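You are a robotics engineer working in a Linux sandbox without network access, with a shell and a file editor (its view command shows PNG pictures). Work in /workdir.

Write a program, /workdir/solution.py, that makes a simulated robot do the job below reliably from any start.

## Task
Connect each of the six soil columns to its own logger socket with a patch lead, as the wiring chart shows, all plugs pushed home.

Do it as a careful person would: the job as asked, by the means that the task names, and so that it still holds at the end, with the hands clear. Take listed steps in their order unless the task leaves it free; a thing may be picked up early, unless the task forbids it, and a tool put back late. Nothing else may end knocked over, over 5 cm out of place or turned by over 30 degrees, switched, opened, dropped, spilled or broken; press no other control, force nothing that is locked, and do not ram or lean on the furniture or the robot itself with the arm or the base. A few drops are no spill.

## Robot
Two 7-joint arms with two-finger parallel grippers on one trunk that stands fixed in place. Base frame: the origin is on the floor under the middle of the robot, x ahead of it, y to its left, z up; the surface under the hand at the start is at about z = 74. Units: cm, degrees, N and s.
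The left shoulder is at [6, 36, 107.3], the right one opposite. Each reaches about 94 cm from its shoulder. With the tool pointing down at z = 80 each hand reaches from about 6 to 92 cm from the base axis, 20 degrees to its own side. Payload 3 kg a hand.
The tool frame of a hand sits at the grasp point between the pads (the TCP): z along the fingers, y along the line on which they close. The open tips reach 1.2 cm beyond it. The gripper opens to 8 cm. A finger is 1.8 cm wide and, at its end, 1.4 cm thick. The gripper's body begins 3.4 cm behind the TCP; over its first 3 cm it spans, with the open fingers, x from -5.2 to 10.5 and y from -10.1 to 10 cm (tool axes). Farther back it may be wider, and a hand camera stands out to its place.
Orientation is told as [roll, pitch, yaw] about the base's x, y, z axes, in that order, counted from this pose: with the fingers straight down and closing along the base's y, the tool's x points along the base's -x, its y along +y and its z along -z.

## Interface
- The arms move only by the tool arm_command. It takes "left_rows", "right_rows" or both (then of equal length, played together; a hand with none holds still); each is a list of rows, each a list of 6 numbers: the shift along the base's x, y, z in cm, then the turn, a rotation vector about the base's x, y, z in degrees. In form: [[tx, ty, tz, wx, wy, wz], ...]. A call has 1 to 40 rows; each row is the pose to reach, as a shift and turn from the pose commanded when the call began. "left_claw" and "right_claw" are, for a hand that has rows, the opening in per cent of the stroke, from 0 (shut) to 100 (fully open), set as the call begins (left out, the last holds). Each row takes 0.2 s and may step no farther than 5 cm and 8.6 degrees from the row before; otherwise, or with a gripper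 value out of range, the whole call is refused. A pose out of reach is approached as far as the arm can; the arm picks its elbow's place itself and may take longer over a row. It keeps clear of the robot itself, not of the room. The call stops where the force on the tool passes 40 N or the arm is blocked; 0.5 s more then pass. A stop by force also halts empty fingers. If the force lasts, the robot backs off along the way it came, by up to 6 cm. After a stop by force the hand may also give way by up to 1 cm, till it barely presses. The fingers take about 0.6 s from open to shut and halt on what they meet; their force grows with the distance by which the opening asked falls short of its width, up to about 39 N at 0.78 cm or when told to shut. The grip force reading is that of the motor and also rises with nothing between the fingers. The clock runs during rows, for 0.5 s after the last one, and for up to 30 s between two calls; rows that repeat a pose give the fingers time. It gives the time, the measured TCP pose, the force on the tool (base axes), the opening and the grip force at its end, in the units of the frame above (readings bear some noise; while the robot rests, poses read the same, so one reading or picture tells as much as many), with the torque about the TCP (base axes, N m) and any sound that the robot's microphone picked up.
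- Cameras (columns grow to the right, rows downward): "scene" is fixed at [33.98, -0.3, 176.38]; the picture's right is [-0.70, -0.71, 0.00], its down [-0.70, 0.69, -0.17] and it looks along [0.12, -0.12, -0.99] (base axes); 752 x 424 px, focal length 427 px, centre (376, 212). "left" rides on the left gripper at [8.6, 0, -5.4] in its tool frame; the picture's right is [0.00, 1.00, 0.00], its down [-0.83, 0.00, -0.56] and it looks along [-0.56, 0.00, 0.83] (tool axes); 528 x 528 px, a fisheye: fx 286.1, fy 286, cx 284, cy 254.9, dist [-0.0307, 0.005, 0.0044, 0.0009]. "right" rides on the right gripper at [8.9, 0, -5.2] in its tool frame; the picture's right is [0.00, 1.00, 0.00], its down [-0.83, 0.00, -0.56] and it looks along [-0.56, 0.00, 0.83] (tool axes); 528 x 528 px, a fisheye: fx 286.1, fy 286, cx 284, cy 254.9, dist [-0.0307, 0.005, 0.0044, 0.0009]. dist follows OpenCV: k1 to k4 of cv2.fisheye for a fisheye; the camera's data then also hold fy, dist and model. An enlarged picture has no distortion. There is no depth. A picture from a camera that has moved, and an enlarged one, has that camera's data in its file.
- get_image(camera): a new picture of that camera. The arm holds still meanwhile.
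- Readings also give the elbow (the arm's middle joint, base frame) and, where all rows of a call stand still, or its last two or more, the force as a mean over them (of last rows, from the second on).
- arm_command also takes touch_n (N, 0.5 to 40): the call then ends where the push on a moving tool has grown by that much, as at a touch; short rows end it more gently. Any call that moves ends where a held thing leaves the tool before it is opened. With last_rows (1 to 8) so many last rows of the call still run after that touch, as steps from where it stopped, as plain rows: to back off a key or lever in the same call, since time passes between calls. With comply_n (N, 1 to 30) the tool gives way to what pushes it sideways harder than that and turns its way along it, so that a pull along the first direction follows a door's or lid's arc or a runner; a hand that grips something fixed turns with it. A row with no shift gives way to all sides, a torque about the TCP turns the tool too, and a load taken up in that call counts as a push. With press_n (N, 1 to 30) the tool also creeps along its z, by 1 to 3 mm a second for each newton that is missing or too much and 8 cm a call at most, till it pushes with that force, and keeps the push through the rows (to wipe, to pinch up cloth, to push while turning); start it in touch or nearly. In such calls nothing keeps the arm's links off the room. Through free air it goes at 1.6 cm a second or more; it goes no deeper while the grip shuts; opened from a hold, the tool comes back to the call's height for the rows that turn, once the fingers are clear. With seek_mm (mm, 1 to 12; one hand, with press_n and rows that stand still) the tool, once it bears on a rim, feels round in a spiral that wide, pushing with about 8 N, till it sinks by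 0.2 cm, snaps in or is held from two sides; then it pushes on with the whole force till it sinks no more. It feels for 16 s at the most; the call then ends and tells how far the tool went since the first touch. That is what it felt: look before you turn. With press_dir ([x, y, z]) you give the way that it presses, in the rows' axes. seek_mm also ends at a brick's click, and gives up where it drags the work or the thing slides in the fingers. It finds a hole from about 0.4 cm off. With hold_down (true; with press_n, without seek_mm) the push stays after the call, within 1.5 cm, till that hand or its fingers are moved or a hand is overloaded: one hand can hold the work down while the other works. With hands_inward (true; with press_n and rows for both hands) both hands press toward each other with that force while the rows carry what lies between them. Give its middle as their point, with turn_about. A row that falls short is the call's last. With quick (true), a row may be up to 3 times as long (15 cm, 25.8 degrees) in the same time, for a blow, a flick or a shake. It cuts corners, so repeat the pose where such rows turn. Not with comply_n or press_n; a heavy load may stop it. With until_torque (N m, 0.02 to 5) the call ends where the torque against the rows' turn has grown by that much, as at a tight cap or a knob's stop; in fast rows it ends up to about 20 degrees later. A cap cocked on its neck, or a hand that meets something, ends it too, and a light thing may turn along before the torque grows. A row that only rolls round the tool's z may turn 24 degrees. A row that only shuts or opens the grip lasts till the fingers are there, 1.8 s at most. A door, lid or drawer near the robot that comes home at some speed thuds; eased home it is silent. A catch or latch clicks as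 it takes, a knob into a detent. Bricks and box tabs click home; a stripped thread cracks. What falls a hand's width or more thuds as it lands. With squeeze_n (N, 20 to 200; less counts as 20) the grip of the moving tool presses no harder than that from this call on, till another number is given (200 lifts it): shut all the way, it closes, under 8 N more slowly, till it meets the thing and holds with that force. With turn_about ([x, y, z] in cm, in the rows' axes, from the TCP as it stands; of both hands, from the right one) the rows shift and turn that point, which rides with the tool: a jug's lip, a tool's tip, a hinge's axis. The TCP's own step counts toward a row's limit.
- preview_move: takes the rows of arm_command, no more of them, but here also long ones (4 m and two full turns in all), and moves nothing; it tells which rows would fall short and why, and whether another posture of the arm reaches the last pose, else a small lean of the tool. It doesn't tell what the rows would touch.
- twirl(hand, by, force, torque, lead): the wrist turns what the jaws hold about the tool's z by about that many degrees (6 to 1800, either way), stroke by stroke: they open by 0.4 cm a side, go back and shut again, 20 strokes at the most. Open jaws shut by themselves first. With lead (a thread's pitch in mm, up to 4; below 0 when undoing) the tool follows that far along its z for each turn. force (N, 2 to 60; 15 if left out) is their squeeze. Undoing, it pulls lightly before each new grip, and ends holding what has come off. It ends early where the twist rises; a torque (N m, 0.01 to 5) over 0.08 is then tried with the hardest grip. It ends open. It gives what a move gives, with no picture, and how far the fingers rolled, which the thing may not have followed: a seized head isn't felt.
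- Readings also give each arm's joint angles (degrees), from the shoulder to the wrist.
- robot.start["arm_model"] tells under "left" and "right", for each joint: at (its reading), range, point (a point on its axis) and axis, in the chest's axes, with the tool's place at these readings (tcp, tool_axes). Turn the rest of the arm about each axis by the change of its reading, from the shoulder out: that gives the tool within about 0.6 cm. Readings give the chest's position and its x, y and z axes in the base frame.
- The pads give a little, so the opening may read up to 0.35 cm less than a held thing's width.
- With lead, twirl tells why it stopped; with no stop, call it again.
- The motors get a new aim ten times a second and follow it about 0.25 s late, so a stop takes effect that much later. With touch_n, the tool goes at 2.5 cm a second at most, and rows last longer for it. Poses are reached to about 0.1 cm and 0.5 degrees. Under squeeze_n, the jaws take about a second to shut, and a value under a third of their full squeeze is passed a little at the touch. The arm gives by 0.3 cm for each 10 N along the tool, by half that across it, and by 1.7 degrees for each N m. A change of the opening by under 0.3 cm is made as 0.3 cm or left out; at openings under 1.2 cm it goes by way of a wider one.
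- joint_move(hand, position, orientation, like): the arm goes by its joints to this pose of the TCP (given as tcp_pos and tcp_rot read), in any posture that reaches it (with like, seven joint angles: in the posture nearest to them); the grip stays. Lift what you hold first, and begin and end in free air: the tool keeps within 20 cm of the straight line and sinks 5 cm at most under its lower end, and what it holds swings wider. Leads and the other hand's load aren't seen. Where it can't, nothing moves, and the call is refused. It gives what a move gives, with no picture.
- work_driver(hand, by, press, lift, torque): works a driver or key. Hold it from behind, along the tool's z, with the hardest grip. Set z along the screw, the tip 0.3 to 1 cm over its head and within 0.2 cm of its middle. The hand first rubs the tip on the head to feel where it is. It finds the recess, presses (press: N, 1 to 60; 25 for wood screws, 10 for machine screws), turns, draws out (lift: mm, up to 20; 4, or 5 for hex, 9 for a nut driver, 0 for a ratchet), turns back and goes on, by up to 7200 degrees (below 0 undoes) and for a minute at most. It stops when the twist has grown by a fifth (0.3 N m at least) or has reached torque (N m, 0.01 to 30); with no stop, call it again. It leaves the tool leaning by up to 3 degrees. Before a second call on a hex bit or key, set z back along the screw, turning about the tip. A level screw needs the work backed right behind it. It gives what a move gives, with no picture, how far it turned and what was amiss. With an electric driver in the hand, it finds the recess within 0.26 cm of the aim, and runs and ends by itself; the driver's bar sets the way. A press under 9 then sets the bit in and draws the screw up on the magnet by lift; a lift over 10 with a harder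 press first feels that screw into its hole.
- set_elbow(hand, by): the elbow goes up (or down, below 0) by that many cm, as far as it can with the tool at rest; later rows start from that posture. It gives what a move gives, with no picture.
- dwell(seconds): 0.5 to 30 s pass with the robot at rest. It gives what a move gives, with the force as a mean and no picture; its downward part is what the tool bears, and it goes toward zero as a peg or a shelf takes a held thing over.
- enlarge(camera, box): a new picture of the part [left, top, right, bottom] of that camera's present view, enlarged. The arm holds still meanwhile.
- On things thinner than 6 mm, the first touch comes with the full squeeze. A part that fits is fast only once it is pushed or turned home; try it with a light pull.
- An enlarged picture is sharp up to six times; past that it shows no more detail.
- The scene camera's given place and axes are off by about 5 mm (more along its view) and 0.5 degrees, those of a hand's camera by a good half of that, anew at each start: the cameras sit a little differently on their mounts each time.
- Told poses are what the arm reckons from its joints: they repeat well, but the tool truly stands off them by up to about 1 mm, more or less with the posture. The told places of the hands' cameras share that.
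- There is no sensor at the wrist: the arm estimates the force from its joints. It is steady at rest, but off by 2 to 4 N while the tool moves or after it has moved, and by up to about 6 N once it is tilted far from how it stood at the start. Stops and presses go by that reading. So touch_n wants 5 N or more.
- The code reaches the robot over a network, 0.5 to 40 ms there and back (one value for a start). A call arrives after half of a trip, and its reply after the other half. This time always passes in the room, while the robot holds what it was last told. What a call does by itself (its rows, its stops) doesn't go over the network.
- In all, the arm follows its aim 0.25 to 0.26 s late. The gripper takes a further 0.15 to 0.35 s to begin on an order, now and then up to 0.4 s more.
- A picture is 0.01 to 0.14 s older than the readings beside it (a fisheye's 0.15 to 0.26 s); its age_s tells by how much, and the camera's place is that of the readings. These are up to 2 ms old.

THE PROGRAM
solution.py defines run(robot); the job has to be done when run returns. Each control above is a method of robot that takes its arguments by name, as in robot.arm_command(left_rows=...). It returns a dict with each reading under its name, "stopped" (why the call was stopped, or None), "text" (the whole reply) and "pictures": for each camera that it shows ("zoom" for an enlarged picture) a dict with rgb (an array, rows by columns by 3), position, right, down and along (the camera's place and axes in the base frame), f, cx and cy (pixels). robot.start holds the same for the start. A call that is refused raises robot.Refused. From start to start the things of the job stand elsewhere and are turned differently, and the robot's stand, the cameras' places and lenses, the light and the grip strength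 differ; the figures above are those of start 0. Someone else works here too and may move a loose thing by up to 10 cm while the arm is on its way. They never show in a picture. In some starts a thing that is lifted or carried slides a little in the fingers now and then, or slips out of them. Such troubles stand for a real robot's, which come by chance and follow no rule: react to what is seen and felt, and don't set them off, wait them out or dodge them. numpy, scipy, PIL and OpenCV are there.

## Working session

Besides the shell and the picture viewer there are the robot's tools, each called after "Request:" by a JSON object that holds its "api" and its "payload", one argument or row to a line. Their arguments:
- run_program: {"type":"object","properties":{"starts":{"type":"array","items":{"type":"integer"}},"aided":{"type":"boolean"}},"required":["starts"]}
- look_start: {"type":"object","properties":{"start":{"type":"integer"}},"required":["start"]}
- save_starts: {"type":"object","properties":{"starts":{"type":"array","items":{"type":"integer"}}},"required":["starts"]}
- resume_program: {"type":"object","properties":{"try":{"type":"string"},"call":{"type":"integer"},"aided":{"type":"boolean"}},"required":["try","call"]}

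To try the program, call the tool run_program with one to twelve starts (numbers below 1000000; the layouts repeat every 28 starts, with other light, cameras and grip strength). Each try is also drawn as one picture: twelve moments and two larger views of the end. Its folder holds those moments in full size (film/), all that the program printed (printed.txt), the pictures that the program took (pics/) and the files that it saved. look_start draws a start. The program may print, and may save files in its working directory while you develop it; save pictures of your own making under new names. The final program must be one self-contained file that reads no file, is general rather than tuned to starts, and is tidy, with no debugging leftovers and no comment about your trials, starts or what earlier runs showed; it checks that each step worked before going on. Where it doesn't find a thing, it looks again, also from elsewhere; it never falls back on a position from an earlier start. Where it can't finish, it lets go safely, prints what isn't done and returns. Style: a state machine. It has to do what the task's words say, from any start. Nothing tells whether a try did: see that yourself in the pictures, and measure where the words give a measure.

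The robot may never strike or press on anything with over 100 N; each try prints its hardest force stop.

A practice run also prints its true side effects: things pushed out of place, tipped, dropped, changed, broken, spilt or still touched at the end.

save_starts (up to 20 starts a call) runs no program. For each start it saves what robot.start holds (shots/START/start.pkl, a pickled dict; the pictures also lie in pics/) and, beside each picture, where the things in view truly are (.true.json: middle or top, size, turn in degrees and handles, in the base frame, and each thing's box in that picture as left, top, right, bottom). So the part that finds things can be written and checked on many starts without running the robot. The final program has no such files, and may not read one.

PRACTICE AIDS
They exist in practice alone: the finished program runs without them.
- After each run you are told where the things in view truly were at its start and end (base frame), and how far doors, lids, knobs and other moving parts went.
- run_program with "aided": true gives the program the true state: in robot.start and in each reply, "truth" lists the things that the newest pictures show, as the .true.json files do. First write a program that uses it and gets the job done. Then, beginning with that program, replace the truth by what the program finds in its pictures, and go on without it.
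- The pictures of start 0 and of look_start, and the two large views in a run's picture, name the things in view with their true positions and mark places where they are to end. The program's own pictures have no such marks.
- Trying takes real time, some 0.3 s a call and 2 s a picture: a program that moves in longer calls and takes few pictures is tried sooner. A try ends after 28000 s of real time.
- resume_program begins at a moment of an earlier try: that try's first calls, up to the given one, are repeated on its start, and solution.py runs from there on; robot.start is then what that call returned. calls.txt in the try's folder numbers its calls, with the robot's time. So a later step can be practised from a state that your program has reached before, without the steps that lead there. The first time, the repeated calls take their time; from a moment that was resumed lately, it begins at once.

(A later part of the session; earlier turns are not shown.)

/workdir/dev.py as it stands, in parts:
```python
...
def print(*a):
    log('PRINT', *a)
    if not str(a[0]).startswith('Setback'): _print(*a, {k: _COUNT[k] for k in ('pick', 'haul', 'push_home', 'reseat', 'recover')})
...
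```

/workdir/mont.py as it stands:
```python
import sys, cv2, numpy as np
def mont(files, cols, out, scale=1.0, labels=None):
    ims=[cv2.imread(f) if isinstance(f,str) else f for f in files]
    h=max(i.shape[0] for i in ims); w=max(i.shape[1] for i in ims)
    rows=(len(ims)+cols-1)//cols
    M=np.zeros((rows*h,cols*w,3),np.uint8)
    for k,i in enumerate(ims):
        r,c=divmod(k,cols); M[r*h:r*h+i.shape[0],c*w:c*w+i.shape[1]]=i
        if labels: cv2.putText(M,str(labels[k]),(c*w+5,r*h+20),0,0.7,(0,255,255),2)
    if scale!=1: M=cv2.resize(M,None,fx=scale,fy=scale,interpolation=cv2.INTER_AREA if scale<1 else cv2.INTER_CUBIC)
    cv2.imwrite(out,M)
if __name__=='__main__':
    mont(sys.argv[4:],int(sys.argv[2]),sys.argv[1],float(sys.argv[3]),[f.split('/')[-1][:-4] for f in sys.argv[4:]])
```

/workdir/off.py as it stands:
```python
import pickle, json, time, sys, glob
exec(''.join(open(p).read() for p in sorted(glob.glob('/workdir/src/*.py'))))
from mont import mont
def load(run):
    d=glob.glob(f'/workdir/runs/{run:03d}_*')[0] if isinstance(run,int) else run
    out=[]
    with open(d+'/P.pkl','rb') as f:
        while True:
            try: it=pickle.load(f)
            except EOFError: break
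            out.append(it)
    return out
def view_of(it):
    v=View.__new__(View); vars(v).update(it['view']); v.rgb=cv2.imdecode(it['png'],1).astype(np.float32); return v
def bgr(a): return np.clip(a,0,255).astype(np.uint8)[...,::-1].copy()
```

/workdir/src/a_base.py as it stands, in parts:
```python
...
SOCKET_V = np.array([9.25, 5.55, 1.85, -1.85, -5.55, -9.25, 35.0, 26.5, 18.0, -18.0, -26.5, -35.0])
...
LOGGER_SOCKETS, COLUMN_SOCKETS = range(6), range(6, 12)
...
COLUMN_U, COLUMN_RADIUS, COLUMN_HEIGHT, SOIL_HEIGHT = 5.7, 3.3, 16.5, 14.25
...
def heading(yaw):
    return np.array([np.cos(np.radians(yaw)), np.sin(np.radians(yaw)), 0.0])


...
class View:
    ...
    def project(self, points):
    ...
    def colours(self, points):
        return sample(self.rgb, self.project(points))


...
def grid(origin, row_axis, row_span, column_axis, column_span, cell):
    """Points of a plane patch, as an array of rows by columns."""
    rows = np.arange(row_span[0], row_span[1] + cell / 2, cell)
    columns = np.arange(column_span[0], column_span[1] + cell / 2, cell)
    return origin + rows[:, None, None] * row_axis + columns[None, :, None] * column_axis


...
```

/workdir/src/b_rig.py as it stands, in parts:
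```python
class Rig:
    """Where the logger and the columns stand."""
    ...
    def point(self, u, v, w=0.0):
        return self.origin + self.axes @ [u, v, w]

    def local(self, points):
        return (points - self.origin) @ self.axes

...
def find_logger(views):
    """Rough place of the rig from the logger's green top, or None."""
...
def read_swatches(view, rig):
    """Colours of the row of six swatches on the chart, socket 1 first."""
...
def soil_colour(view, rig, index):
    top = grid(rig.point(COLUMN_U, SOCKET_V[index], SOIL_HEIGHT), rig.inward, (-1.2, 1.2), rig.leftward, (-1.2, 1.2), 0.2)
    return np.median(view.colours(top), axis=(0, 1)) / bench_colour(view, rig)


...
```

Request:
{"api": "run_program", "payload": {
  "starts": [54,55,56,57,58,59,60,61,62,63,64,65]
}}

```text
start 54: the program ran to its end; ended at 949 s after 371 calls; force stops 0; side effects: none; picture: runs/017_start54/film.png
truly, at the start (base frame, cm): red patch lead middle [49.0, 15.9, 74.4]; red jack plug middle [47.9, 1.2, 74.6], turned 160.0 degrees; red jack plug middle [51.8, 1.5, 74.6], turned -88.0 degrees; yellow patch lead middle [48.1, -40.2, 74.2]; yellow jack plug middle [51.6, -25.9, 74.6], turned -13.0 degrees; yellow jack plug middle [55.3, -27.4, 74.6], turned -15.0 degrees; green patch lead middle [54.0, 6.4, 74.3]; green jack plug middle [56.4, -8.2, 74.6], turned 107.0 degrees; green jack plug middle [60.3, -6.9, 74.6], turned 144.0 degrees; blue patch lead middle [58.6, -29.7, 74.3]; blue jack plug middle [53.7, -15.6, 74.6], turned 121.0 degrees; blue jack plug middle [57.7, -15.4, 74.6], turned 72.0 degrees; purple patch lead middle [71.5, 6.7, 74.3]; purple jack plug middle [70.8, -8.1, 74.6], turned 126.0 degrees; purple jack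 plug middle [74.8, -7.7, 74.6], turned 70.0 degrees; orange patch lead middle [70.0, -33.5, 74.3]
truly, at the end (base frame, cm): red patch lead middle [64.4, 6.4, 76.1]; red jack plug middle [75.9, -10.2, 78.5], turned -117.0 degrees; red jack plug middle [75.8, 23.0, 78.5], turned 169.0 degrees; yellow patch lead middle [62.0, -30.1, 76.1]; yellow jack plug middle [75.9, -21.3, 78.5], turned -147.0 degrees; yellow jack plug middle [75.9, -38.5, 78.5], turned 70.0 degrees; green patch lead middle [61.9, 6.4, 76.2]; green jack plug middle [75.8, -2.8, 78.6], turned -26.0 degrees; green jack plug middle [75.9, 14.5, 78.5], turned -103.0 degrees; blue patch lead middle [63.1, -18.8, 75.6]; blue jack plug middle [75.9, -6.5, 78.5], turned -16.0 degrees; blue jack plug middle [75.9, -30.0, 78.5], turned -44.0 degrees; purple patch lead middle [64.4, -5.4, 76.0]; purple jack plug middle [75.9, -17.6, 78.5], turned -64.0 degrees; purple jack plug middle [75.9, 6.0, 78.5], turned 147.0 degrees; orange patch lead middle [64.4, -30.4, 76.0]
All six columns are connected. {'pick': 12, 'haul': 3, 'push_home': 12, 'reseat': 0, 'recover': 0}

start 55: the program ran to its end; ended at 1170 s after 451 calls; force stops 0; side effects: none; picture: runs/017_start55/film.png
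truly, at the start (base frame, cm): red patch lead middle [37.3, 8.9, 74.2]; red jack plug middle [39.0, -5.7, 74.6], turned -174.0 degrees; red jack plug middle [42.9, -4.7, 74.6], turned -174.0 degrees; yellow patch lead middle [38.2, -39.3, 74.2]; yellow jack plug middle [39.4, -24.2, 74.6], turned 12.0 degrees; yellow jack plug middle [43.2, -25.8, 74.6], turned 21.0 degrees; green patch lead middle [45.8, 1.8, 74.3]; green jack plug middle [45.0, -13.2, 74.6], turned 76.0 degrees; green jack plug middle [48.8, -12.0, 74.6], turned 146.0 degrees; blue patch lead middle [45.2, -41.9, 74.3]; blue jack plug middle [47.2, -27.3, 74.6], turned -82.0 degrees; blue jack plug middle [51.1, -28.4, 74.6], turned 78.0 degrees; purple patch lead middle [64.8, -1.0, 74.3]; purple jack plug middle [61.5, -14.4, 74.6], turned 13.0 degrees; purple jack plug middle [65.2, -16.0, 74.6], turned 103.0 degrees; orange patch lead middle [61.7, -40.0, 74.3]
truly, at the end (base frame, cm): red patch lead middle [52.0, 1.1, 76.2]; red jack plug middle [65.9, -7.8, 78.5], turned -64.0 degrees; red jack plug middle [65.9, 9.5, 78.5], turned -105.0 degrees; yellow patch lead middle [53.0, -34.7, 76.0]; yellow jack plug middle [65.9, -43.5, 78.5], turned 37.0 degrees; yellow jack plug middle [65.9, -26.3, 78.5], turned -177.0 degrees; green patch lead middle [54.6, 2.6, 75.9]; green jack plug middle [65.9, -15.1, 78.5], turned -109.0 degrees; green jack plug middle [65.9, 18.0, 78.5], turned -159.0 degrees; blue patch lead middle [52.8, -24.8, 76.2]; blue jack plug middle [65.9, -11.5, 78.5], turned -32.0 degrees; blue jack plug middle [65.9, -35.0, 78.5], turned 20.0 degrees; purple patch lead middle [55.8, -7.8, 75.8]; purple jack plug middle [65.8, -22.6, 78.5], turned 112.0 degrees; purple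 jack plug middle [65.9, 1.0, 78.5], turned -153.0 degrees; orange patch lead middle [55.1, -36.8, 76.3]
All six columns are connected. {'pick': 16, 'haul': 5, 'push_home': 12, 'reseat': 0, 'recover': 4}

start 56: the program ran to its end; ended at 1233 s after 519 calls; force stops 0; side effects: none; picture: runs/017_start56/film.png
truly, at the start (base frame, cm): red patch lead middle [42.8, 5.7, 74.3]; red jack plug middle [38.5, -8.5, 74.6], turned 82.0 degrees; red jack plug middle [42.5, -9.1, 74.6], turned -121.0 degrees; yellow patch lead middle [34.9, -39.2, 73.4]; yellow jack plug middle [40.4, -25.5, 74.6], turned -68.0 degrees; yellow jack plug middle [43.9, -27.5, 74.6], turned -46.0 degrees; green patch lead middle [46.3, 5.1, 74.5]; green jack plug middle [48.9, -10.7, 74.6], turned 157.0 degrees; green jack plug middle [52.4, -6.5, 74.6], turned 2.0 degrees; blue patch lead middle [46.1, -35.1, 74.3]; blue jack plug middle [47.3, -20.1, 74.6], turned 107.0 degrees; blue jack plug middle [50.9, -21.9, 74.6], turned 18.0 degrees; purple patch lead middle [61.0, 8.2, 74.3]; purple jack plug middle [59.7, -6.5, 74.6], turned 124.0 degrees; purple jack plug middle [63.7, -6.3, 74.6], turned 68.0 degrees; orange patch lead middle [63.5, -40.0, 74.3]
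truly, at the end (base frame, cm): red patch lead middle [52.0, 6.0, 76.1]; red jack plug middle [65.9, -2.8, 78.5], turned -6.0 degrees; red jack plug middle [65.9, 14.5, 78.5], turned -105.0 degrees; yellow patch lead middle [52.0, -30.2, 76.1]; yellow jack plug middle [65.8, -21.2, 78.6], turned -170.0 degrees; yellow jack plug middle [65.9, -38.5, 78.5], turned 85.0 degrees; green patch lead middle [53.0, -6.7, 75.7]; green jack plug middle [65.9, -17.6, 78.5], turned 139.0 degrees; green jack plug middle [65.9, 6.0, 78.5], turned -120.0 degrees; blue patch lead middle [52.8, -19.1, 76.0]; blue jack plug middle [65.9, -6.5, 78.5], turned 19.0 degrees; blue jack plug middle [65.9, -30.0, 78.5], turned 71.0 degrees; purple patch lead middle [54.3, 6.5, 75.9]; purple jack plug middle [65.8, -10.1, 78.5], turned -97.0 degrees; purple jack plug middle [65.9, 23.0, 78.5], turned -129.0 degrees; orange patch lead middle [56.3, -30.7, 76.9]
All six columns are connected. {'pick': 15, 'haul': 10, 'push_home': 12, 'reseat': 0, 'recover': 10}

start 57: the program ran to its end; ended at 851 s after 346 calls; force stops 0; side effects: none; picture: runs/017_start57/film.png
truly, at the start (base frame, cm): red patch lead middle [45.0, 15.0, 74.3]; red jack plug middle [43.5, -0.3, 74.6], turned 87.0 degrees; red jack plug middle [47.0, 1.2, 74.6], turned -64.0 degrees; yellow patch lead middle [39.7, -41.4, 73.2]; yellow jack plug middle [45.8, -28.1, 74.6], turned -114.0 degrees; yellow jack plug middle [49.2, -30.3, 74.6], turned -72.0 degrees; green patch lead middle [53.0, 7.1, 74.3]; green jack plug middle [53.8, -7.4, 74.6], turned -59.0 degrees; green jack plug middle [57.9, -7.1, 74.6], turned 114.0 degrees; blue patch lead middle [58.8, -30.0, 74.3]; blue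 jack plug middle [52.9, -17.1, 74.6], turned 164.0 degrees; blue jack plug middle [56.4, -15.2, 74.6], turned 102.0 degrees; purple patch lead middle [60.1, 10.3, 74.3]; purple jack plug middle [62.4, -4.3, 74.6], turned 138.0 degrees; purple jack plug middle [66.3, -3.1, 74.6], turned 82.0 degrees; orange patch lead middle [65.1, -39.6, 74.3]
truly, at the end (base frame, cm): red patch lead middle [57.1, 5.8, 76.0]; red jack plug middle [70.9, -2.8, 78.5], turned -25.0 degrees; red jack plug middle [70.9, 14.5, 78.5], turned -176.0 degrees; yellow patch lead middle [57.0, -30.0, 76.1]; yellow jack plug middle [70.9, -21.3, 78.5], turned -178.0 degrees; yellow jack plug middle [70.9, -38.5, 78.5], turned 42.0 degrees; green patch lead middle [60.0, -0.2, 76.5]; green jack plug middle [70.9, -17.5, 78.5], turned -119.0 degrees; green jack plug middle [70.9, 6.0, 78.5], turned 149.0 degrees; blue patch lead middle [57.9, -17.3, 75.8]; blue jack plug middle [70.9, -6.5, 78.5], turned -42.0 degrees; blue jack plug middle [70.9, -30.0, 78.5], turned -5.0 degrees; purple patch lead middle [59.6, 5.7, 76.1]; purple jack plug middle [70.9, -10.2, 78.5], turned -102.0 degrees; purple jack plug middle [70.9, 23.0, 78.5], turned 129.0 degrees; orange patch lead middle [59.2, -30.3, 76.1]
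All six columns are connected. {'pick': 12, 'haul': 2, 'push_home': 12, 'reseat': 0, 'recover': 0}

start 58: the program ran to its end; ended at 970 s after 388 calls; force stops 0; side effects: none; picture: runs/017_start58/film.png
truly, at the start (base frame, cm): red patch lead middle [51.0, 27.0, 74.3]; red jack plug middle [49.6, 12.4, 74.6], turned 84.0 degrees; red jack plug middle [53.6, 12.5, 74.6], turned 77.0 degrees; yellow patch lead middle [46.4, -14.8, 74.1]; yellow jack plug middle [49.6, -0.4, 74.6], turned -107.0 degrees; yellow jack plug middle [53.4, -1.8, 74.6], turned -17.0 degrees; green patch lead middle [61.2, 30.1, 74.3]; green jack plug middle [60.0, 15.4, 74.6], turned 100.0 degrees; green jack plug middle [64.0, 15.6, 74.6], turned 136.0 degrees; blue patch lead middle [62.9, -13.5, 74.3]; blue jack plug middle [57.5, 0.3, 74.6], turned 94.0 degrees; blue jack plug middle [61.4, 1.2, 74.6], turned 106.0 degrees; purple patch lead middle [74.7, 20.8, 74.3]; purple jack plug middle [70.9, 7.5, 74.6], turned -23.0 degrees; purple jack plug middle [74.5, 5.7, 74.6], turned 81.0 degrees; orange patch lead middle [73.7, -20.2, 74.3]
truly, at the end (base frame, cm): red patch lead middle [62.0, 21.0, 76.1]; red jack plug middle [75.9, 12.2, 78.5], turned -4.0 degrees; red jack plug middle [75.9, 29.5, 78.5], turned -144.0 degrees; yellow patch lead middle [63.0, -15.0, 76.4]; yellow jack plug middle [75.9, -23.5, 78.5], turned 59.0 degrees; yellow jack plug middle [75.9, -6.2, 78.5], turned -160.0 degrees; green patch lead middle [66.6, 21.4, 76.6]; green jack plug middle [75.9, 38.0, 78.5], turned 157.0 degrees; green jack plug middle [75.8, 4.8, 78.5], turned -64.0 degrees; blue patch lead middle [62.9, -3.1, 75.7]; blue jack plug middle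 [75.9, 8.5, 78.5], turned -47.0 degrees; blue jack plug middle [75.9, -15.0, 78.5], turned 22.0 degrees; purple patch lead middle [64.5, 9.4, 76.1]; purple jack plug middle [75.9, 21.0, 78.5], turned -132.0 degrees; purple jack plug middle [75.9, -2.5, 78.5], turned -99.0 degrees; orange patch lead middle [64.6, -14.8, 76.1]
All six columns are connected. {'pick': 12, 'haul': 4, 'push_home': 12, 'reseat': 0, 'recover': 0}

start 59: the program ran to its end; ended at 952 s after 364 calls; force stops 1, the hardest at 40 N; side effects: none; picture: runs/017_start59/film.png
truly, at the start (base frame, cm): red patch lead middle [47.2, 3.3, 74.3]; red jack plug middle [45.0, -11.3, 74.6], turned 79.0 degrees; red jack plug middle [49.0, -11.3, 74.6], turned 119.0 degrees; yellow patch lead middle [41.1, -38.0, 74.0]; yellow jack plug middle [44.4, -23.6, 74.6], turned -42.0 degrees; yellow jack plug middle [48.2, -25.1, 74.6], turned -17.0 degrees; green patch lead middle [56.1, 9.9, 74.3]; green jack plug middle [50.0, -4.0, 74.6], turned 38.0 degrees; green jack plug middle [55.3, -4.5, 74.6], turned -113.0 degrees; blue patch lead middle [55.5, -35.2, 74.3]; blue jack plug middle [52.5, -21.2, 74.6], turned 171.0 degrees; blue jack plug middle [56.5, -20.1, 74.6], turned 137.0 degrees; purple patch lead middle [59.5, -0.2, 74.3]; purple jack plug middle [60.4, -14.8, 74.6], turned 136.0 degrees; purple jack plug middle [64.3, -14.2, 74.6], turned 35.0 degrees; orange patch lead middle [58.0, -38.2, 74.4]
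truly, at the end (base frame, cm): red patch lead middle [57.0, 1.0, 76.1]; red jack plug middle [70.9, -7.8, 78.5], turned -67.0 degrees; red jack plug middle [70.9, 9.5, 78.5], turned -174.0 degrees; yellow patch lead middle [57.0, -35.0, 76.2]; yellow jack plug middle [70.9, -26.2, 78.5], turned 132.0 degrees; yellow jack plug middle [70.9, -43.5, 78.5], turned 22.0 degrees; green patch lead middle [62.6, -11.1, 75.8]; green jack plug middle [70.9, -22.5, 78.5], turned -98.0 degrees; green jack plug middle [70.9, 1.0, 78.5], turned -133.0 degrees; blue patch lead middle [61.2, -34.6, 76.2]; blue jack plug middle [70.9, -18.9, 78.5], turned 176.0 degrees; blue jack plug middle [70.9, -52.0, 78.5], turned 90.0 degrees; purple patch lead middle [59.3, 1.4, 75.9]; purple jack plug middle [70.9, -15.1, 78.5], turned -173.0 degrees; purple jack plug middle [70.9, 18.0, 78.5], turned -167.0 degrees; orange patch lead middle [65.5, -30.6, 77.7]
All six columns are connected. {'pick': 12, 'haul': 3, 'push_home': 12, 'reseat': 0, 'recover': 0}

start 60: the program ran to its end; ended at 1194 s after 474 calls; force stops 1, the hardest at 40 N; side effects: none; picture: runs/017_start60/film.png
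truly, at the start (base frame, cm): red patch lead middle [41.7, 24.5, 74.3]; red jack plug middle [42.4, 9.8, 74.6], turned 92.0 degrees; red jack plug middle [46.3, 10.5, 74.6], turned 85.0 degrees; yellow patch lead middle [49.6, -32.7, 74.3]; yellow jack plug middle [46.2, -18.3, 74.6], turned 121.0 degrees; yellow jack plug middle [50.1, -17.9, 74.6], turned 65.0 degrees; green patch lead middle [52.1, 14.9, 74.3]; green jack plug middle [46.0, 1.5, 74.6], turned 81.0 degrees; green jack plug middle [49.8, 0.3, 74.6], turned 116.0 degrees; blue patch lead middle [61.4, -29.8, 74.3]; blue jack plug middle [58.6, -15.3, 74.6], turned -66.0 degrees; blue jack plug middle [62.6, -15.0, 74.6], turned 119.0 degrees; purple patch lead middle [62.5, 20.7, 74.3]; purple jack plug middle [57.6, 6.8, 74.6], turned 109.0 degrees; purple jack plug middle [61.5, 5.9, 74.6], turned 53.0 degrees; orange patch lead middle [58.6, -17.3, 74.3]
truly, at the end (base frame, cm): red patch lead middle [52.0, 16.0, 76.3]; red jack plug middle [65.9, 7.2, 78.5], turned 35.0 degrees; red jack plug middle [65.9, 24.5, 78.5], turned -133.0 degrees; yellow patch lead middle [52.1, -19.8, 75.9]; yellow jack plug middle [65.9, -11.3, 78.5], turned -144.0 degrees; yellow jack plug middle [65.9, -28.5, 78.5], turned 44.0 degrees; green patch lead middle [52.7, 4.3, 76.0]; green jack plug middle [65.9, -7.6, 78.5], turned 119.0 degrees; green jack plug middle [65.9, 16.0, 78.5], turned 126.0 degrees; blue patch lead middle [54.4, -20.5, 75.8]; blue jack plug middle [65.9, -3.9, 78.5], turned -60.0 degrees; blue jack plug middle [65.9, -37.0, 78.5], turned 32.0 degrees; purple patch lead middle [58.0, 18.5, 76.6]; purple jack plug middle [65.8, 33.0, 78.5], turned -61.0 degrees; purple jack plug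 middle [65.8, -0.2, 78.5], turned -88.0 degrees; orange patch lead middle [52.7, -8.4, 75.7]
All six columns are connected. {'pick': 15, 'haul': 5, 'push_home': 12, 'reseat': 0, 'recover': 3}

start 61: the program ran to its end; ended at 90 s after 40 calls; force stops 0; side effects: none; picture: runs/017_start61/film.png
truly, at the start (base frame, cm): red patch lead middle [51.8, 17.9, 74.3]; red jack plug middle [50.4, 3.3, 74.6], turned 84.0 degrees; red jack plug middle [54.4, 3.4, 74.6], turned 77.0 degrees; yellow patch lead middle [48.2, -34.8, 74.2]; yellow jack plug middle [49.9, -20.1, 74.6], turned 11.0 degrees; yellow jack plug middle [53.7, -21.1, 74.6], turned 9.0 degrees; green patch lead middle [63.9, 6.8, 74.3]; green jack plug middle [56.9, -6.2, 74.6], turned 70.0 degrees; green jack plug middle [60.7, -7.6, 74.6], turned 109.0 degrees; blue patch lead middle [61.6, -35.2, 74.3]; blue jack plug middle [57.6, -21.0, 74.6], turned 89.0 degrees; blue jack plug middle [61.5, -20.4, 74.6], turned 101.0 degrees; purple patch lead middle [73.0, 12.2, 74.5]; purple jack plug middle [66.7, -1.1, 74.6], turned 88.0 degrees; purple jack plug middle [70.6, -2.1, 74.6], turned 78.0 degrees; orange patch lead middle [70.6, -35.3, 74.3]
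truly, at the end (base frame, cm): red patch lead middle [51.8, 17.9, 74.3]; red jack plug middle [50.4, 3.3, 74.6], turned 84.0 degrees; red jack plug middle [54.4, 3.4, 74.6], turned 77.0 degrees; yellow patch lead middle [48.2, -34.8, 74.2]; yellow jack plug middle [49.9, -20.1, 74.6], turned 11.0 degrees; yellow jack plug middle [53.7, -21.1, 74.6], turned 9.0 degrees; green patch lead middle [63.9, 6.8, 74.3]; green jack plug middle [56.9, -6.2, 74.6], turned 70.0 degrees; green jack plug middle [60.7, -7.6, 74.6], turned 109.0 degrees; blue patch lead middle [61.6, -35.2, 74.3]; blue jack plug middle [57.6, -21.0, 74.6], turned 89.0 degrees; blue jack plug middle [61.5, -20.4, 74.6], turned 101.0 degrees; purple patch lead middle [73.0, 12.2, 74.5]; purple jack plug middle [66.7, -1.1, 74.6], turned 88.0 degrees; purple jack plug middle [70.6, -2.1, 74.6], turned 78.0 degrees; orange patch lead middle [70.6, -35.3, 74.3]
Not connected: columns [1, 2, 3, 4, 5, 6], counted from the left. {'pick': 0, 'haul': 0, 'push_home': 0, 'reseat': 0, 'recover': 0}

start 62: the program ran to its end; ended at 902 s after 359 calls; force stops 0; side effects: none; picture: runs/017_start62/film.png
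truly, at the start (base frame, cm): red patch lead middle [55.5, 15.1, 75.4]; red jack plug middle [49.1, 2.3, 74.6], turned 157.0 degrees; red jack plug middle [52.8, 0.6, 74.6], turned 169.0 degrees; yellow patch lead middle [46.8, -22.6, 74.1]; yellow jack plug middle [50.4, -8.3, 74.6], turned -30.0 degrees; yellow jack plug middle [54.1, -9.8, 74.6], turned -19.0 degrees; green patch lead middle [59.1, 16.2, 74.4]; green jack plug middle [58.5, 2.7, 74.6], turned -87.0 degrees; green jack plug middle [62.2, 0.8, 74.6], turned 103.0 degrees; blue patch lead middle [55.1, -34.9, 74.3]; blue jack plug middle [55.2, -20.0, 74.6], turned 48.0 degrees; blue jack plug middle [60.4, -21.0, 74.6], turned -123.0 degrees; purple patch lead middle [64.9, 17.4, 74.4]; purple jack plug middle [70.0, 3.5, 74.6], turned 68.0 degrees; purple jack plug middle [73.5, 5.5, 74.6], turned 33.0 degrees; orange patch lead middle [59.7, -25.4, 74.3]
truly, at the end (base frame, cm): red patch lead middle [65.5, 11.6, 77.2]; red jack plug middle [75.9, -5.1, 78.5], turned -53.0 degrees; red jack plug middle [75.9, 28.0, 78.5], turned -89.0 degrees; yellow patch lead middle [62.0, -25.0, 76.1]; yellow jack plug middle [75.9, -16.2, 78.5], turned 178.0 degrees; yellow jack plug middle [75.9, -33.5, 78.5], turned -41.0 degrees; green patch lead middle [62.0, 11.7, 76.5]; green jack plug middle [75.9, 2.2, 78.6], turned -30.0 degrees; green jack plug middle [75.9, 19.5, 78.5], turned -118.0 degrees; blue patch lead middle [62.8, -13.4, 75.8]; blue jack plug middle [75.9, -1.5, 78.5], turned -70.0 degrees; blue jack plug middle [75.9, -25.0, 78.5], turned -56.0 degrees; purple patch lead middle [64.6, -1.1, 76.3]; purple jack plug middle [75.8, 11.0, 78.5], turned -148.0 degrees; purple jack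 plug middle [75.9, -12.5, 78.5], turned 62.0 degrees; orange patch lead middle [64.3, -25.3, 76.0]
All six columns are connected. {'pick': 12, 'haul': 3, 'push_home': 12, 'reseat': 0, 'recover': 0}

start 63: the program ran to its end; ended at 1005 s after 389 calls; force stops 1, the hardest at 40 N; side effects: none; picture: runs/017_start63/film.png
truly, at the start (base frame, cm): red patch lead middle [45.6, 10.9, 74.3]; red jack plug middle [43.1, -3.6, 74.6], turned 79.0 degrees; red jack plug middle [47.1, -3.7, 74.6], turned 72.0 degrees; yellow patch lead middle [44.1, -37.7, 74.3]; yellow jack plug middle [43.8, -23.0, 74.6], turned 108.0 degrees; yellow jack plug middle [47.8, -23.4, 74.6], turned 53.0 degrees; green patch lead middle [58.4, 15.2, 74.3]; green jack plug middle [53.4, 1.3, 74.6], turned 85.0 degrees; green jack plug middle [57.3, 0.5, 74.6], turned 120.0 degrees; blue patch lead middle [57.2, -22.9, 74.3]; blue jack plug middle [51.9, -9.3, 74.6], turned -162.0 degrees; blue jack plug middle [55.8, -8.0, 74.6], turned 177.0 degrees; purple patch lead middle [69.0, 17.6, 76.5]; purple jack plug middle [64.0, 4.8, 74.6], turned 61.0 degrees; purple jack plug middle [68.0, 4.1, 74.6], turned 61.0 degrees; orange patch lead middle [59.4, -34.8, 74.3]
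truly, at the end (base frame, cm): red patch lead middle [57.0, 11.0, 76.1]; red jack plug middle [70.9, 2.2, 78.5], turned -19.0 degrees; red jack plug middle [70.9, 19.5, 78.5], turned -146.0 degrees; yellow patch lead middle [57.0, -24.9, 76.1]; yellow jack plug middle [70.9, -16.3, 78.5], turned 175.0 degrees; yellow jack plug middle [70.9, -33.5, 78.5], turned -19.0 degrees; green patch lead middle [59.4, 11.3, 76.0]; green jack plug middle [70.9, -5.2, 78.5], turned -62.0 degrees; green jack plug middle [70.9, 28.0, 78.5], turned 140.0 degrees; blue patch lead middle [59.6, -24.9, 76.3]; blue jack plug middle [70.9, -42.0, 78.5], turned -99.0 degrees; blue jack plug middle [70.9, -8.9, 78.5], turned 90.0 degrees; purple patch lead middle [61.1, -2.1, 76.7]; purple jack plug middle [70.9, 11.0, 78.5], turned 120.0 degrees; purple jack plug middle [70.8, -12.6, 78.5], turned 90.0 degrees; orange patch lead middle [59.9, -18.7, 76.2]
All six columns are connected. {'pick': 12, 'haul': 5, 'push_home': 12, 'reseat': 0, 'recover': 0}

start 64: the program ran to its end; ended at 963 s after 390 calls; force stops 0; side effects: none; picture: runs/017_start64/film.png
truly, at the start (base frame, cm): red patch lead middle [49.2, 19.6, 74.3]; red jack plug middle [50.5, 4.9, 74.6], turned 94.0 degrees; red jack plug middle [54.4, 5.7, 74.6], turned 90.0 degrees; yellow patch lead middle [50.2, -23.7, 74.3]; yellow jack plug middle [47.8, -9.1, 74.6], turned 117.0 degrees; yellow jack plug middle [51.8, -9.0, 74.6], turned 61.0 degrees; green patch lead middle [62.5, 32.9, 74.3]; green jack plug middle [58.3, 18.7, 74.6], turned 88.0 degrees; green jack plug middle [62.2, 18.1, 74.6], turned 124.0 degrees; blue patch lead middle [63.3, -18.9, 74.3]; blue jack plug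 middle [57.6, -5.3, 74.6], turned 95.0 degrees; blue jack plug middle [61.5, -4.2, 74.6], turned 108.0 degrees; purple patch lead middle [71.5, 18.5, 74.3]; purple jack plug middle [64.7, 5.4, 74.6], turned 101.0 degrees; purple jack plug middle [68.5, 4.1, 74.6], turned 45.0 degrees; orange patch lead middle [74.8, -16.2, 74.5]
truly, at the end (base frame, cm): red patch lead middle [62.0, 21.0, 76.1]; red jack plug middle [75.9, 12.2, 78.5], turned -25.0 degrees; red jack plug middle [75.7, 29.5, 78.5], turned 73.0 degrees; yellow patch lead middle [63.0, -14.9, 76.2]; yellow jack plug middle [75.9, -23.5, 78.5], turned 108.0 degrees; yellow jack plug middle [75.9, -6.3, 78.5], turned -113.0 degrees; green patch lead middle [76.4, 17.7, 81.7]; green jack plug middle [75.9, 37.9, 78.5], turned -93.0 degrees; green jack plug middle [75.9, 4.8, 78.5], turned -140.0 degrees; blue patch lead middle [63.9, -5.2, 76.5]; blue jack plug middle [75.9, 8.5, 78.5], turned -52.0 degrees; blue jack plug middle [75.9, -15.0, 78.5], turned -62.0 degrees; purple patch lead middle [62.8, 9.5, 75.6]; purple jack plug middle [75.9, -2.6, 78.5], turned -111.0 degrees; purple jack plug middle [75.8, 21.0, 78.5], turned 160.0 degrees; orange patch lead middle [67.9, -16.5, 77.7]
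All six columns are connected. {'pick': 14, 'haul': 2, 'push_home': 12, 'reseat': 0, 'recover': 2}

start 65: the program ran to its end; ended at 1006 s after 379 calls; force stops 1, the hardest at 40 N; side effects: none; picture: runs/017_start65/film.png
truly, at the start (base frame, cm): red patch lead middle [42.2, 11.3, 74.3]; red jack plug middle [41.7, -3.5, 74.6], turned 87.0 degrees; red jack plug middle [45.7, -3.0, 74.6], turned 80.0 degrees; yellow patch lead middle [41.6, -38.8, 74.3]; yellow jack plug middle [38.4, -24.4, 74.6], turned 120.0 degrees; yellow jack plug middle [42.4, -24.0, 74.6], turned 64.0 degrees; green patch lead middle [50.5, 4.6, 74.3]; green jack plug middle [48.3, -10.0, 74.6], turned 96.0 degrees; green jack plug middle [52.3, -10.0, 74.6], turned 132.0 degrees; blue patch lead middle [56.5, -41.9, 74.4]; blue jack plug middle [48.3, -29.1, 74.6], turned -163.0 degrees; blue jack plug middle [53.1, -28.1, 74.6], turned -59.0 degrees; purple patch lead middle [63.1, -1.2, 74.3]; purple jack plug middle [57.6, -14.3, 74.6], turned 81.0 degrees; purple jack plug middle [61.2, -16.0, 74.6], turned 64.0 degrees; orange patch lead middle [54.8, -38.8, 74.3]
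truly, at the end (base frame, cm): red patch lead middle [52.0, 0.9, 75.9]; red jack plug middle [65.9, -7.8, 78.5], turned -55.0 degrees; red jack plug middle [65.8, 9.5, 78.5], turned -110.0 degrees; yellow patch lead middle [52.0, -35.0, 76.2]; yellow jack plug middle [65.9, -26.2, 78.5], turned -171.0 degrees; yellow jack plug middle [65.9, -43.5, 78.5], turned -53.0 degrees; green patch lead middle [54.3, 1.5, 75.9]; green jack plug middle [65.9, -15.1, 78.5], turned -118.0 degrees; green jack plug middle [65.9, 18.0, 78.5], turned 144.0 degrees; blue patch lead middle [52.8, -23.5, 75.9]; blue jack plug middle [65.9, -11.5, 78.5], turned 57.0 degrees; blue jack plug middle [65.9, -35.0, 78.5], turned 78.0 degrees; purple patch lead middle [52.8, -11.6, 75.8]; purple jack plug middle [65.9, -22.5, 78.5], turned -129.0 degrees; purple jack plug middle [65.9, 1.0, 78.5], turned -112.0 degrees; orange patch lead middle [56.9, -36.1, 77.1]
All six columns are connected. {'pick': 12, 'haul': 4, 'push_home': 12, 'reseat': 0, 'recover': 0}
```

```bash
cd /workdir; grep -v '^#.* n[0-9]' runs/017_start61/log.txt | tail -32 | cut -c1-150; python3 st.py 017_start55 017_start56 017_start60 017_start64 | cut -c1-150 | grep -v 'ff* ok$'; cat lg.py
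```

```text
#2 pic l measure_mount<calibrate
   measure_mount ([-0.52, -0.23, 0.31], 0.92)
#4 pic r measure_mount<calibrate
   measure_mount ([-0.21, -0.17, -0.45], 0.92)
== find_rig None socket None plug None
#5 pic l find_rig
#6 pic r find_rig
== measure_rig None socket None plug None
#9 pic l view_from<measure_rig
#11 pic l view_from<measure_rig
#14 pic r view_from<measure_rig
#16 pic r view_from<measure_rig
== read_chart None socket None plug None
#18 pic r view_from<read_chart
#21 pic l view_from<read_chart
   match_soils ((0, 1, 4, 2, 5, 3), 0.26, 0.00)
   match_soils ((0, 1, 4, 2, 5, 3), 0.26, 0.00)
#24 pic r view_from<read_chart
#27 pic l view_from<read_chart
   match_soils ((0, 1, 5, 2, 4, 3), 0.21, 0.03)
   match_soils ((0, 1, 5, 2, 4, 3), 0.21, 0.03)
#30 pic r view_from<read_chart
#33 pic l view_from<read_chart
   match_soils ((0, 1, 4, 2, 5, 3), 0.13, 0.04)
   match_soils ((0, 1, 4, 2, 5, 3), 0.13, 0.04)
#36 pic r view_from<read_chart
#39 pic l view_from<read_chart
   match_soils ((0, 1, 4, 2, 5, 3), 0.24, 0.01)
   match_soils ((0, 1, 4, 2, 5, 3), 0.23, 0.01)
!! SETBACK the wiring chart cannot be read
PRINT Setback: the wiring chart cannot be read
PRINT Not connected: columns [1, 2, 3, 4, 5, 6], counted from the left.
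##### 017_start55

@28 haul pu8 [66,-16,-111°] [62,-14,-110°]  l L28 h0.2
@88 pick gr6 (-18,5,-73°,.90) fC !!93 the fingers met something on the way down
@100 pick gr6 (-18,5,-72°,.89) fC !!104 the fingers met something on the way down
@111 haul gr6 [49,-12,-73°] [46,-13,-84°] fC l L26 h0.3
@169 pick re7 (-22,9,-81°,.82) ff !!178 the left hand did not get to [59.5  9.4 83.5]
@188 haul re7 [54,-4,-33°] [39,-6,-89°] ff l L26 h0.2
@292 haul or11 [59,-26,89°] [63,-26,93°]  r L27 h0.2
@329 haul or3 [53,-15,89°]  r L5 h0.5
@366 pick ye10 (-22,-7,69°,.73) ff !!374 the right hand did not get to [ 59.5 -43.6  83.5]
##### 017_start56

@76 haul pu6 [64,-6,-82°] [60,-6,-81°]  l L27 h0.2
@223 haul or11 [59,-27,117°] [63,-25,115°]  r L26 h0.3
@237 pick or11 (-20,2,154°,.84) fC !!249 the orange plug has turned in the fingers
@281 pick or3 (-9,-38,24°,.74) f !!291 the orange plug has turned in the fingers
@301 haul or3 [54,-14,77°]  r L5 h1.7
@316 pick or3 (-17,-8,82°,.79) f !!326 the orange plug has turned in the fingers
@360 haul ye10 [42,-28,35°] [40,-26,49°] CC r L5 h0.7 !!366 the fingers met something on the way down
@372 haul ye10 [42,-28,33°] [40,-26,47°] CC r L5 h0.8 !!378 the fingers met something on the way down
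@384 haul ye10 [42,-28,33°] [40,-26,45°] CC r L5 h0.5 !!390 the fingers met something on the way down
@397 haul ye10 [42,-28,33°] [40,-26,44°] CC r L5 h0.7 !!403 the fingers met something on the way down
@409 haul ye10 [42,-28,33°] [40,-26,43°] CC r L6 h0.3 !!415 the fingers met something on the way down
@422 haul ye10 [42,-28,33°] [41,-26,45°] CC r L6 h0.2 !!428 the fingers met something on the way down
@435 haul ye10 [42,-28,33°] [40,-26,43°] CC r L6 h0.5
##### 017_start60

@40 haul or9 [54,-4,100°] [58,-3,103°] f r L27 h0.2
@103 haul bl11 [55,-13,67°] [62,-15,57°]  r L27 h0.3 FORCE109
@160 haul ye10 [48,-16,87°] [50,-18,101°] CC r L26 h0.3
@245 pick gr4 (-20,8,-90°,.85) f !!255 the green plug has turned in the fingers
@285 haul pu6 [58,7,-96°] [62,6,-93°]  l L27 h0.2
@350 pick re7 (-21,12,-85°,.89) ff !!361 the red plug has turned in the fingers
@369 pick re7 (-12,26,-3°,.67) fC ok
@391 haul re0 [45,6,-71°] C l L5 h0.3
@406 pick re0 (-22,0,-90°,.83) f !!416 the red plug has turned in the fingers
##### 017_start64

@29 haul pu8 [65,6,-105°] [69,4,-104°]  l L28 h0.3
@88 pick gr6 (-15,15,-95°,.70) ff !!99 the green plug has turned in the fingers
@239 haul or11 [71,-3,121°] [75,-1,121°]  r L27 h0.8
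@301 pick ye10 (-22,-8,84°,.75) ff !!309 the right hand did not get to [ 69.5 -23.5  83.5]
import sys,re
d,a,b=sys.argv[1],int(sys.argv[2]),int(sys.argv[3]); n=0
for l in open(f'runs/{d}/log.txt'):
    m=re.match(r'#(\d+)',l)
    if m: n=int(m.group(1))
    if a<=n<=b:
        l=re.sub(r"\{'touch_n': ([\d.]+)\}",r'T\1',l.rstrip()); l=re.sub(r'\s+',' ',l); l=re.sub(r"'head pan[^']*'(, )?",'',l).replace('[]',''); print(l[:210])
```

```bash
cd /workdir && cat > t29.py <<'E'
from off import *
P=[p for p in load('runs/017_start61') if 'read_chart' in p['tag']]
rig=Rig(*P[0]['note']['rig']); ims=[]
for p in P[:2]+P[4:6]:
    v=view_of(p); im=bgr(v.rgb)
    for i in COLUMN_SOCKETS:
        c=v.project(rig.point(COLUMN_U,SOCKET_V[i],SOIL_HEIGHT)); cv2.circle(im,tuple(int(x) for x in c),3,(0,255,0),1)
    ims.append(im)
mont(ims,4,'v/a.png',0.75)
for k in range(0,8,2):
    V={1:view_of(P[k+1]),-1:view_of(P[k])}
    print(np.round([soil_colour(V[np.sign(SOCKET_V[i])],rig,i) for i in COLUMN_SOCKETS],2).tolist())
print(np.round(read_swatches(V[1],rig),2).tolist())
E
python3 t29.py
```

```text
[[0.6299999952316284, 0.6000000238418579, 0.5], [0.46000000834465027, 0.4399999976158142, 0.41999998688697815], [0.8299999833106995, 0.8700000047683716, 0.9200000166893005], [1.0099999904632568, 1.0299999713897705, 1.0299999713897705], [0.8399999737739563, 0.8899999856948853, 0.9300000071525574], [1.2200000286102295, 1.2599999904632568, 1.2899999618530273]]
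[[0.6100000143051147, 0.5699999928474426, 0.4699999988079071], [0.5299999713897705, 0.550000011920929, 0.5600000023841858], [0.8700000047683716, 0.9100000262260437, 0.9700000286102295], [1.1299999952316284, 1.1399999856948853, 1.1399999856948853], [0.8999999761581421, 0.8999999761581421, 0.9300000071525574], [1.2100000381469727, 1.2300000190734863, 1.2400000095367432]]
[[0.6600000262260437, 0.6200000047683716, 0.5400000214576721], [0.47999998927116394, 0.44999998807907104, 0.4300000071525574], [0.8199999928474426, 0.699999988079071, 0.7400000095367432], [0.7200000286102295, 0.7300000190734863, 0.7300000190734863], [0.8100000023841858, 0.8600000143051147, 0.9100000262260437], [1.2400000095367432, 1.2999999523162842, 1.3799999952316284]]
[[0.5799999833106995, 0.5400000214576721, 0.44999998807907104], [0.44999998807907104, 0.4099999964237213, 0.4000000059604645], [0.7200000286102295, 0.7400000095367432, 0.7699999809265137], [1.059999942779541, 1.0800000429153442, 1.0800000429153442], [0.8299999833106995, 0.8600000143051147, 0.8999999761581421], [1.2100000381469727, 1.2300000190734863, 1.2599999904632568]]
[[0.47999998927116394, 0.3700000047683716, 0.28999999165534973], [0.23999999463558197, 0.23000000417232513, 0.23999999463558197], [0.9800000190734863, 0.8999999761581421, 0.6200000047683716], [1.0499999523162842, 1.1200000047683716, 1.149999976158142], [0.8500000238418579, 0.44999998807907104, 0.36000001430511475], [0.6700000166893005, 0.7200000286102295, 0.7400000095367432]]
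```

View /workdir/v/a.png

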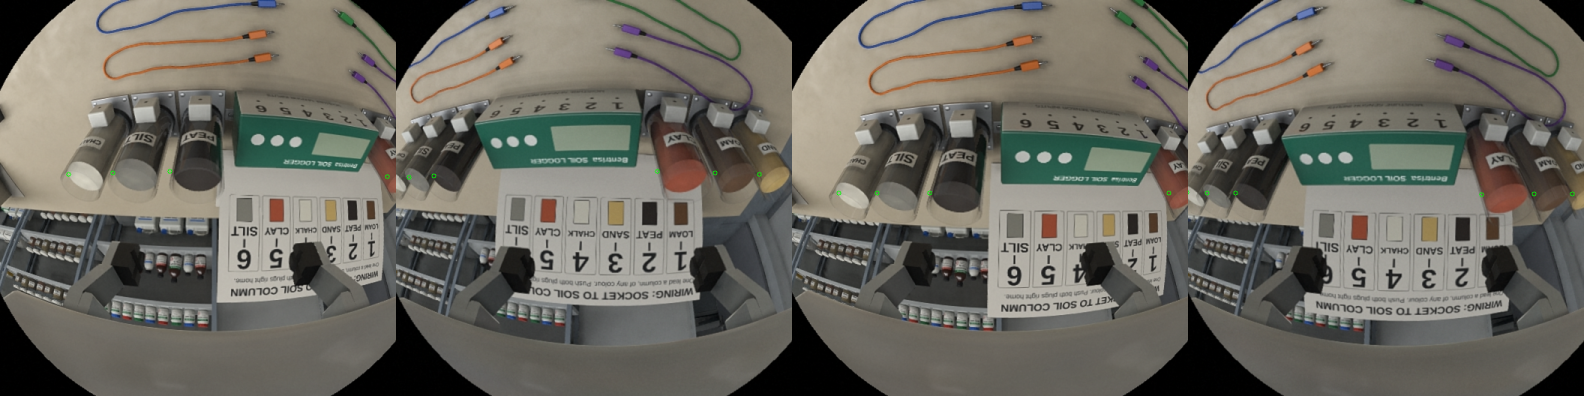

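```bash
cd /workdir && cat > t30.py <<'E'
from off import *
for d in sorted(glob.glob('runs/01[67]_*')):
    P=load(d); V=[view_of(p) for p in P if p['tag'].startswith('find_rig')]
    r=find_logger(V); rig=Rig(*P[-1]['note']['rig'])
    print(d[-2:],np.round(rig.local(r.origin),1),r.yaw,round(rig.yaw,1),np.round(rig.origin,1),np.round([p['mount'] for p in P if p['tag'].startswith('find_rig')],1).tolist())
    if d.endswith('61'):
        pts=grid(np.array([0,0,83.]),heading(0),(60,100),heading(90),(-35,25),0.1); ims=[]
        for v in V:
            c=v.colours(pts); h,s,va=cv2.split(cv2.cvtColor(c/255.,cv2.COLOR_RGB2HSV)); im=bgr(c); m=im.copy(); m[(h>135)&(h<195)&(s>.3)&(va>.12)]=(0,255,0); ims+=[im,m]
        mont(ims,4,'v/a.png',0.6)
E
python3 t30.py
```

```text
42 [0.4 0.1 0. ] -1.5 -0.3 [ 77.  -12.1  74. ] [[-0.1, 0.2, 0.2], [0.1, -0.0, -0.1]]
43 [0.2 0.1 0. ] 0.0 -0.1 [ 72.1 -16.9  74. ] [[-0.5, -0.2, 0.8], [-0.4, 0.1, 0.3]]
44 [ 0.5 -0.   0. ] 0.0 0.0 [ 72.1 -17.1  74. ] [[-0.1, -0.0, -0.0], [-0.1, 0.3, -0.2]]
45 [ 0.5 -0.4  0. ] 1.5 -0.1 [ 67. -17.  74.] [[-0.3, -0.0, -0.3], [0.3, -0.0, -0.2]]
46 [0.4 0.3 0. ] 0.0 -0.1 [71.9  3.  74. ] [[0.1, 0.2, -0.1], [-0.0, -0.0, -0.0]]
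47 [ 0.6 -0.   0. ] 0.0 -0.0 [72.  -7.2 74. ] [[0.1, 0.3, -0.2], [0.0, -0.2, -0.3]]
48 [0.5 0.2 0. ] 0.0 -0.2 [72.1 -2.  74. ] [[0.1, -0.1, 0.3], [-0.2, -0.0, 0.0]]
49 [ 0.1 -0.2  0. ] -1.5 -0.1 [77.   2.9 74. ] [[-0.1, 0.1, -0.0], [-0.6, 0.1, -0.3]]
50 [0.4 0.4 0. ] 0.0 -0.4 [71.9 -7.  74. ] [[0.3, -0.3, -0.2], [-0.7, 0.0, 0.0]]
51 [ 0.2 -0.3  0. ] 0.0 -0.1 [ 76.9 -12.   74. ] [[-0.2, 0.2, -0.4], [-0.3, 0.2, -0.1]]
52 [ 0.2 -0.3  0. ] 0.0 -0.2 [ 72.1 -12.   74. ] [[-0.2, -0.1, 0.4], [-0.2, -0.3, 0.3]]
53 [ 0.5 -0.2  0. ] 0.0 0.2 [72.1 -7.  74. ] [[0.1, 0.0, -0.1], [-0.5, 0.3, -0.1]]
54 [-0.8 -0.6  0. ] 6.0 0.2 [ 77. -12.  74.] [[-0.1, -0.5, 0.1], [-0.2, -0.3, 0.3]]
55 [0.5 0.3 0. ] 0.0 0.0 [ 67.  -17.1  74. ] [[-0.3, 0.4, -0.2], [-0.1, -0.1, -0.3]]
56 [ 0.5 -0.2  0. ] 0.0 0.2 [ 67.  -12.1  74. ] [[0.0, -0.1, -0.2], [-0.2, 0.0, 0.6]]
57 [ 0.4 -0.3  0. ] 0.0 -0.0 [ 71.9 -12.   74. ] [[-0.2, 0.2, 0.4], [0.1, -0.0, -0.6]]
58 [-0.1 -0.5  0. ] 1.5 0.1 [76.9  2.9 74. ] [[-0.5, -0.0, 0.2], [0.0, -0.2, -0.3]]
59 [0.2 0.2 0. ] 0.0 -0.2 [ 72.1 -17.   74. ] [[-0.3, -0.2, 0.0], [-0.2, -0.4, -0.1]]
60 [ 0.6 -0.1  0. ] 0.0 0.1 [67.2 -2.  74. ] [[-0.5, 0.1, 0.7], [-0.4, -0.1, 0.1]]
61 [0.1 0.2 0. ] 0.0 0.2 [ 77.  -15.8  74. ] [[-0.5, -0.2, 0.3], [-0.2, -0.2, -0.5]]
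62 [ 0.  -0.5  0. ] 1.5 -0.3 [77.1 -7.  74. ] [[-0.1, -0.5, 0.7], [-0.1, 0.5, 0.3]]
63 [0.9 0.1 0. ] 0.0 0.3 [71.7 -7.  74. ] [[-0.1, -0.2, 0.6], [-0.1, -0.1, -0.0]]
64 [ 0.  -0.6  0. ] 1.5 -0.0 [77.1  3.  74. ] [[0.0, -0.2, -0.3], [0.5, 0.1, -0.7]]
65 [ 0.5 -0.1  0. ] 0.0 -0.1 [ 67. -17.  74.] [[-0.2, -0.1, 0.1], [-0.2, -0.0, -0.6]]
```

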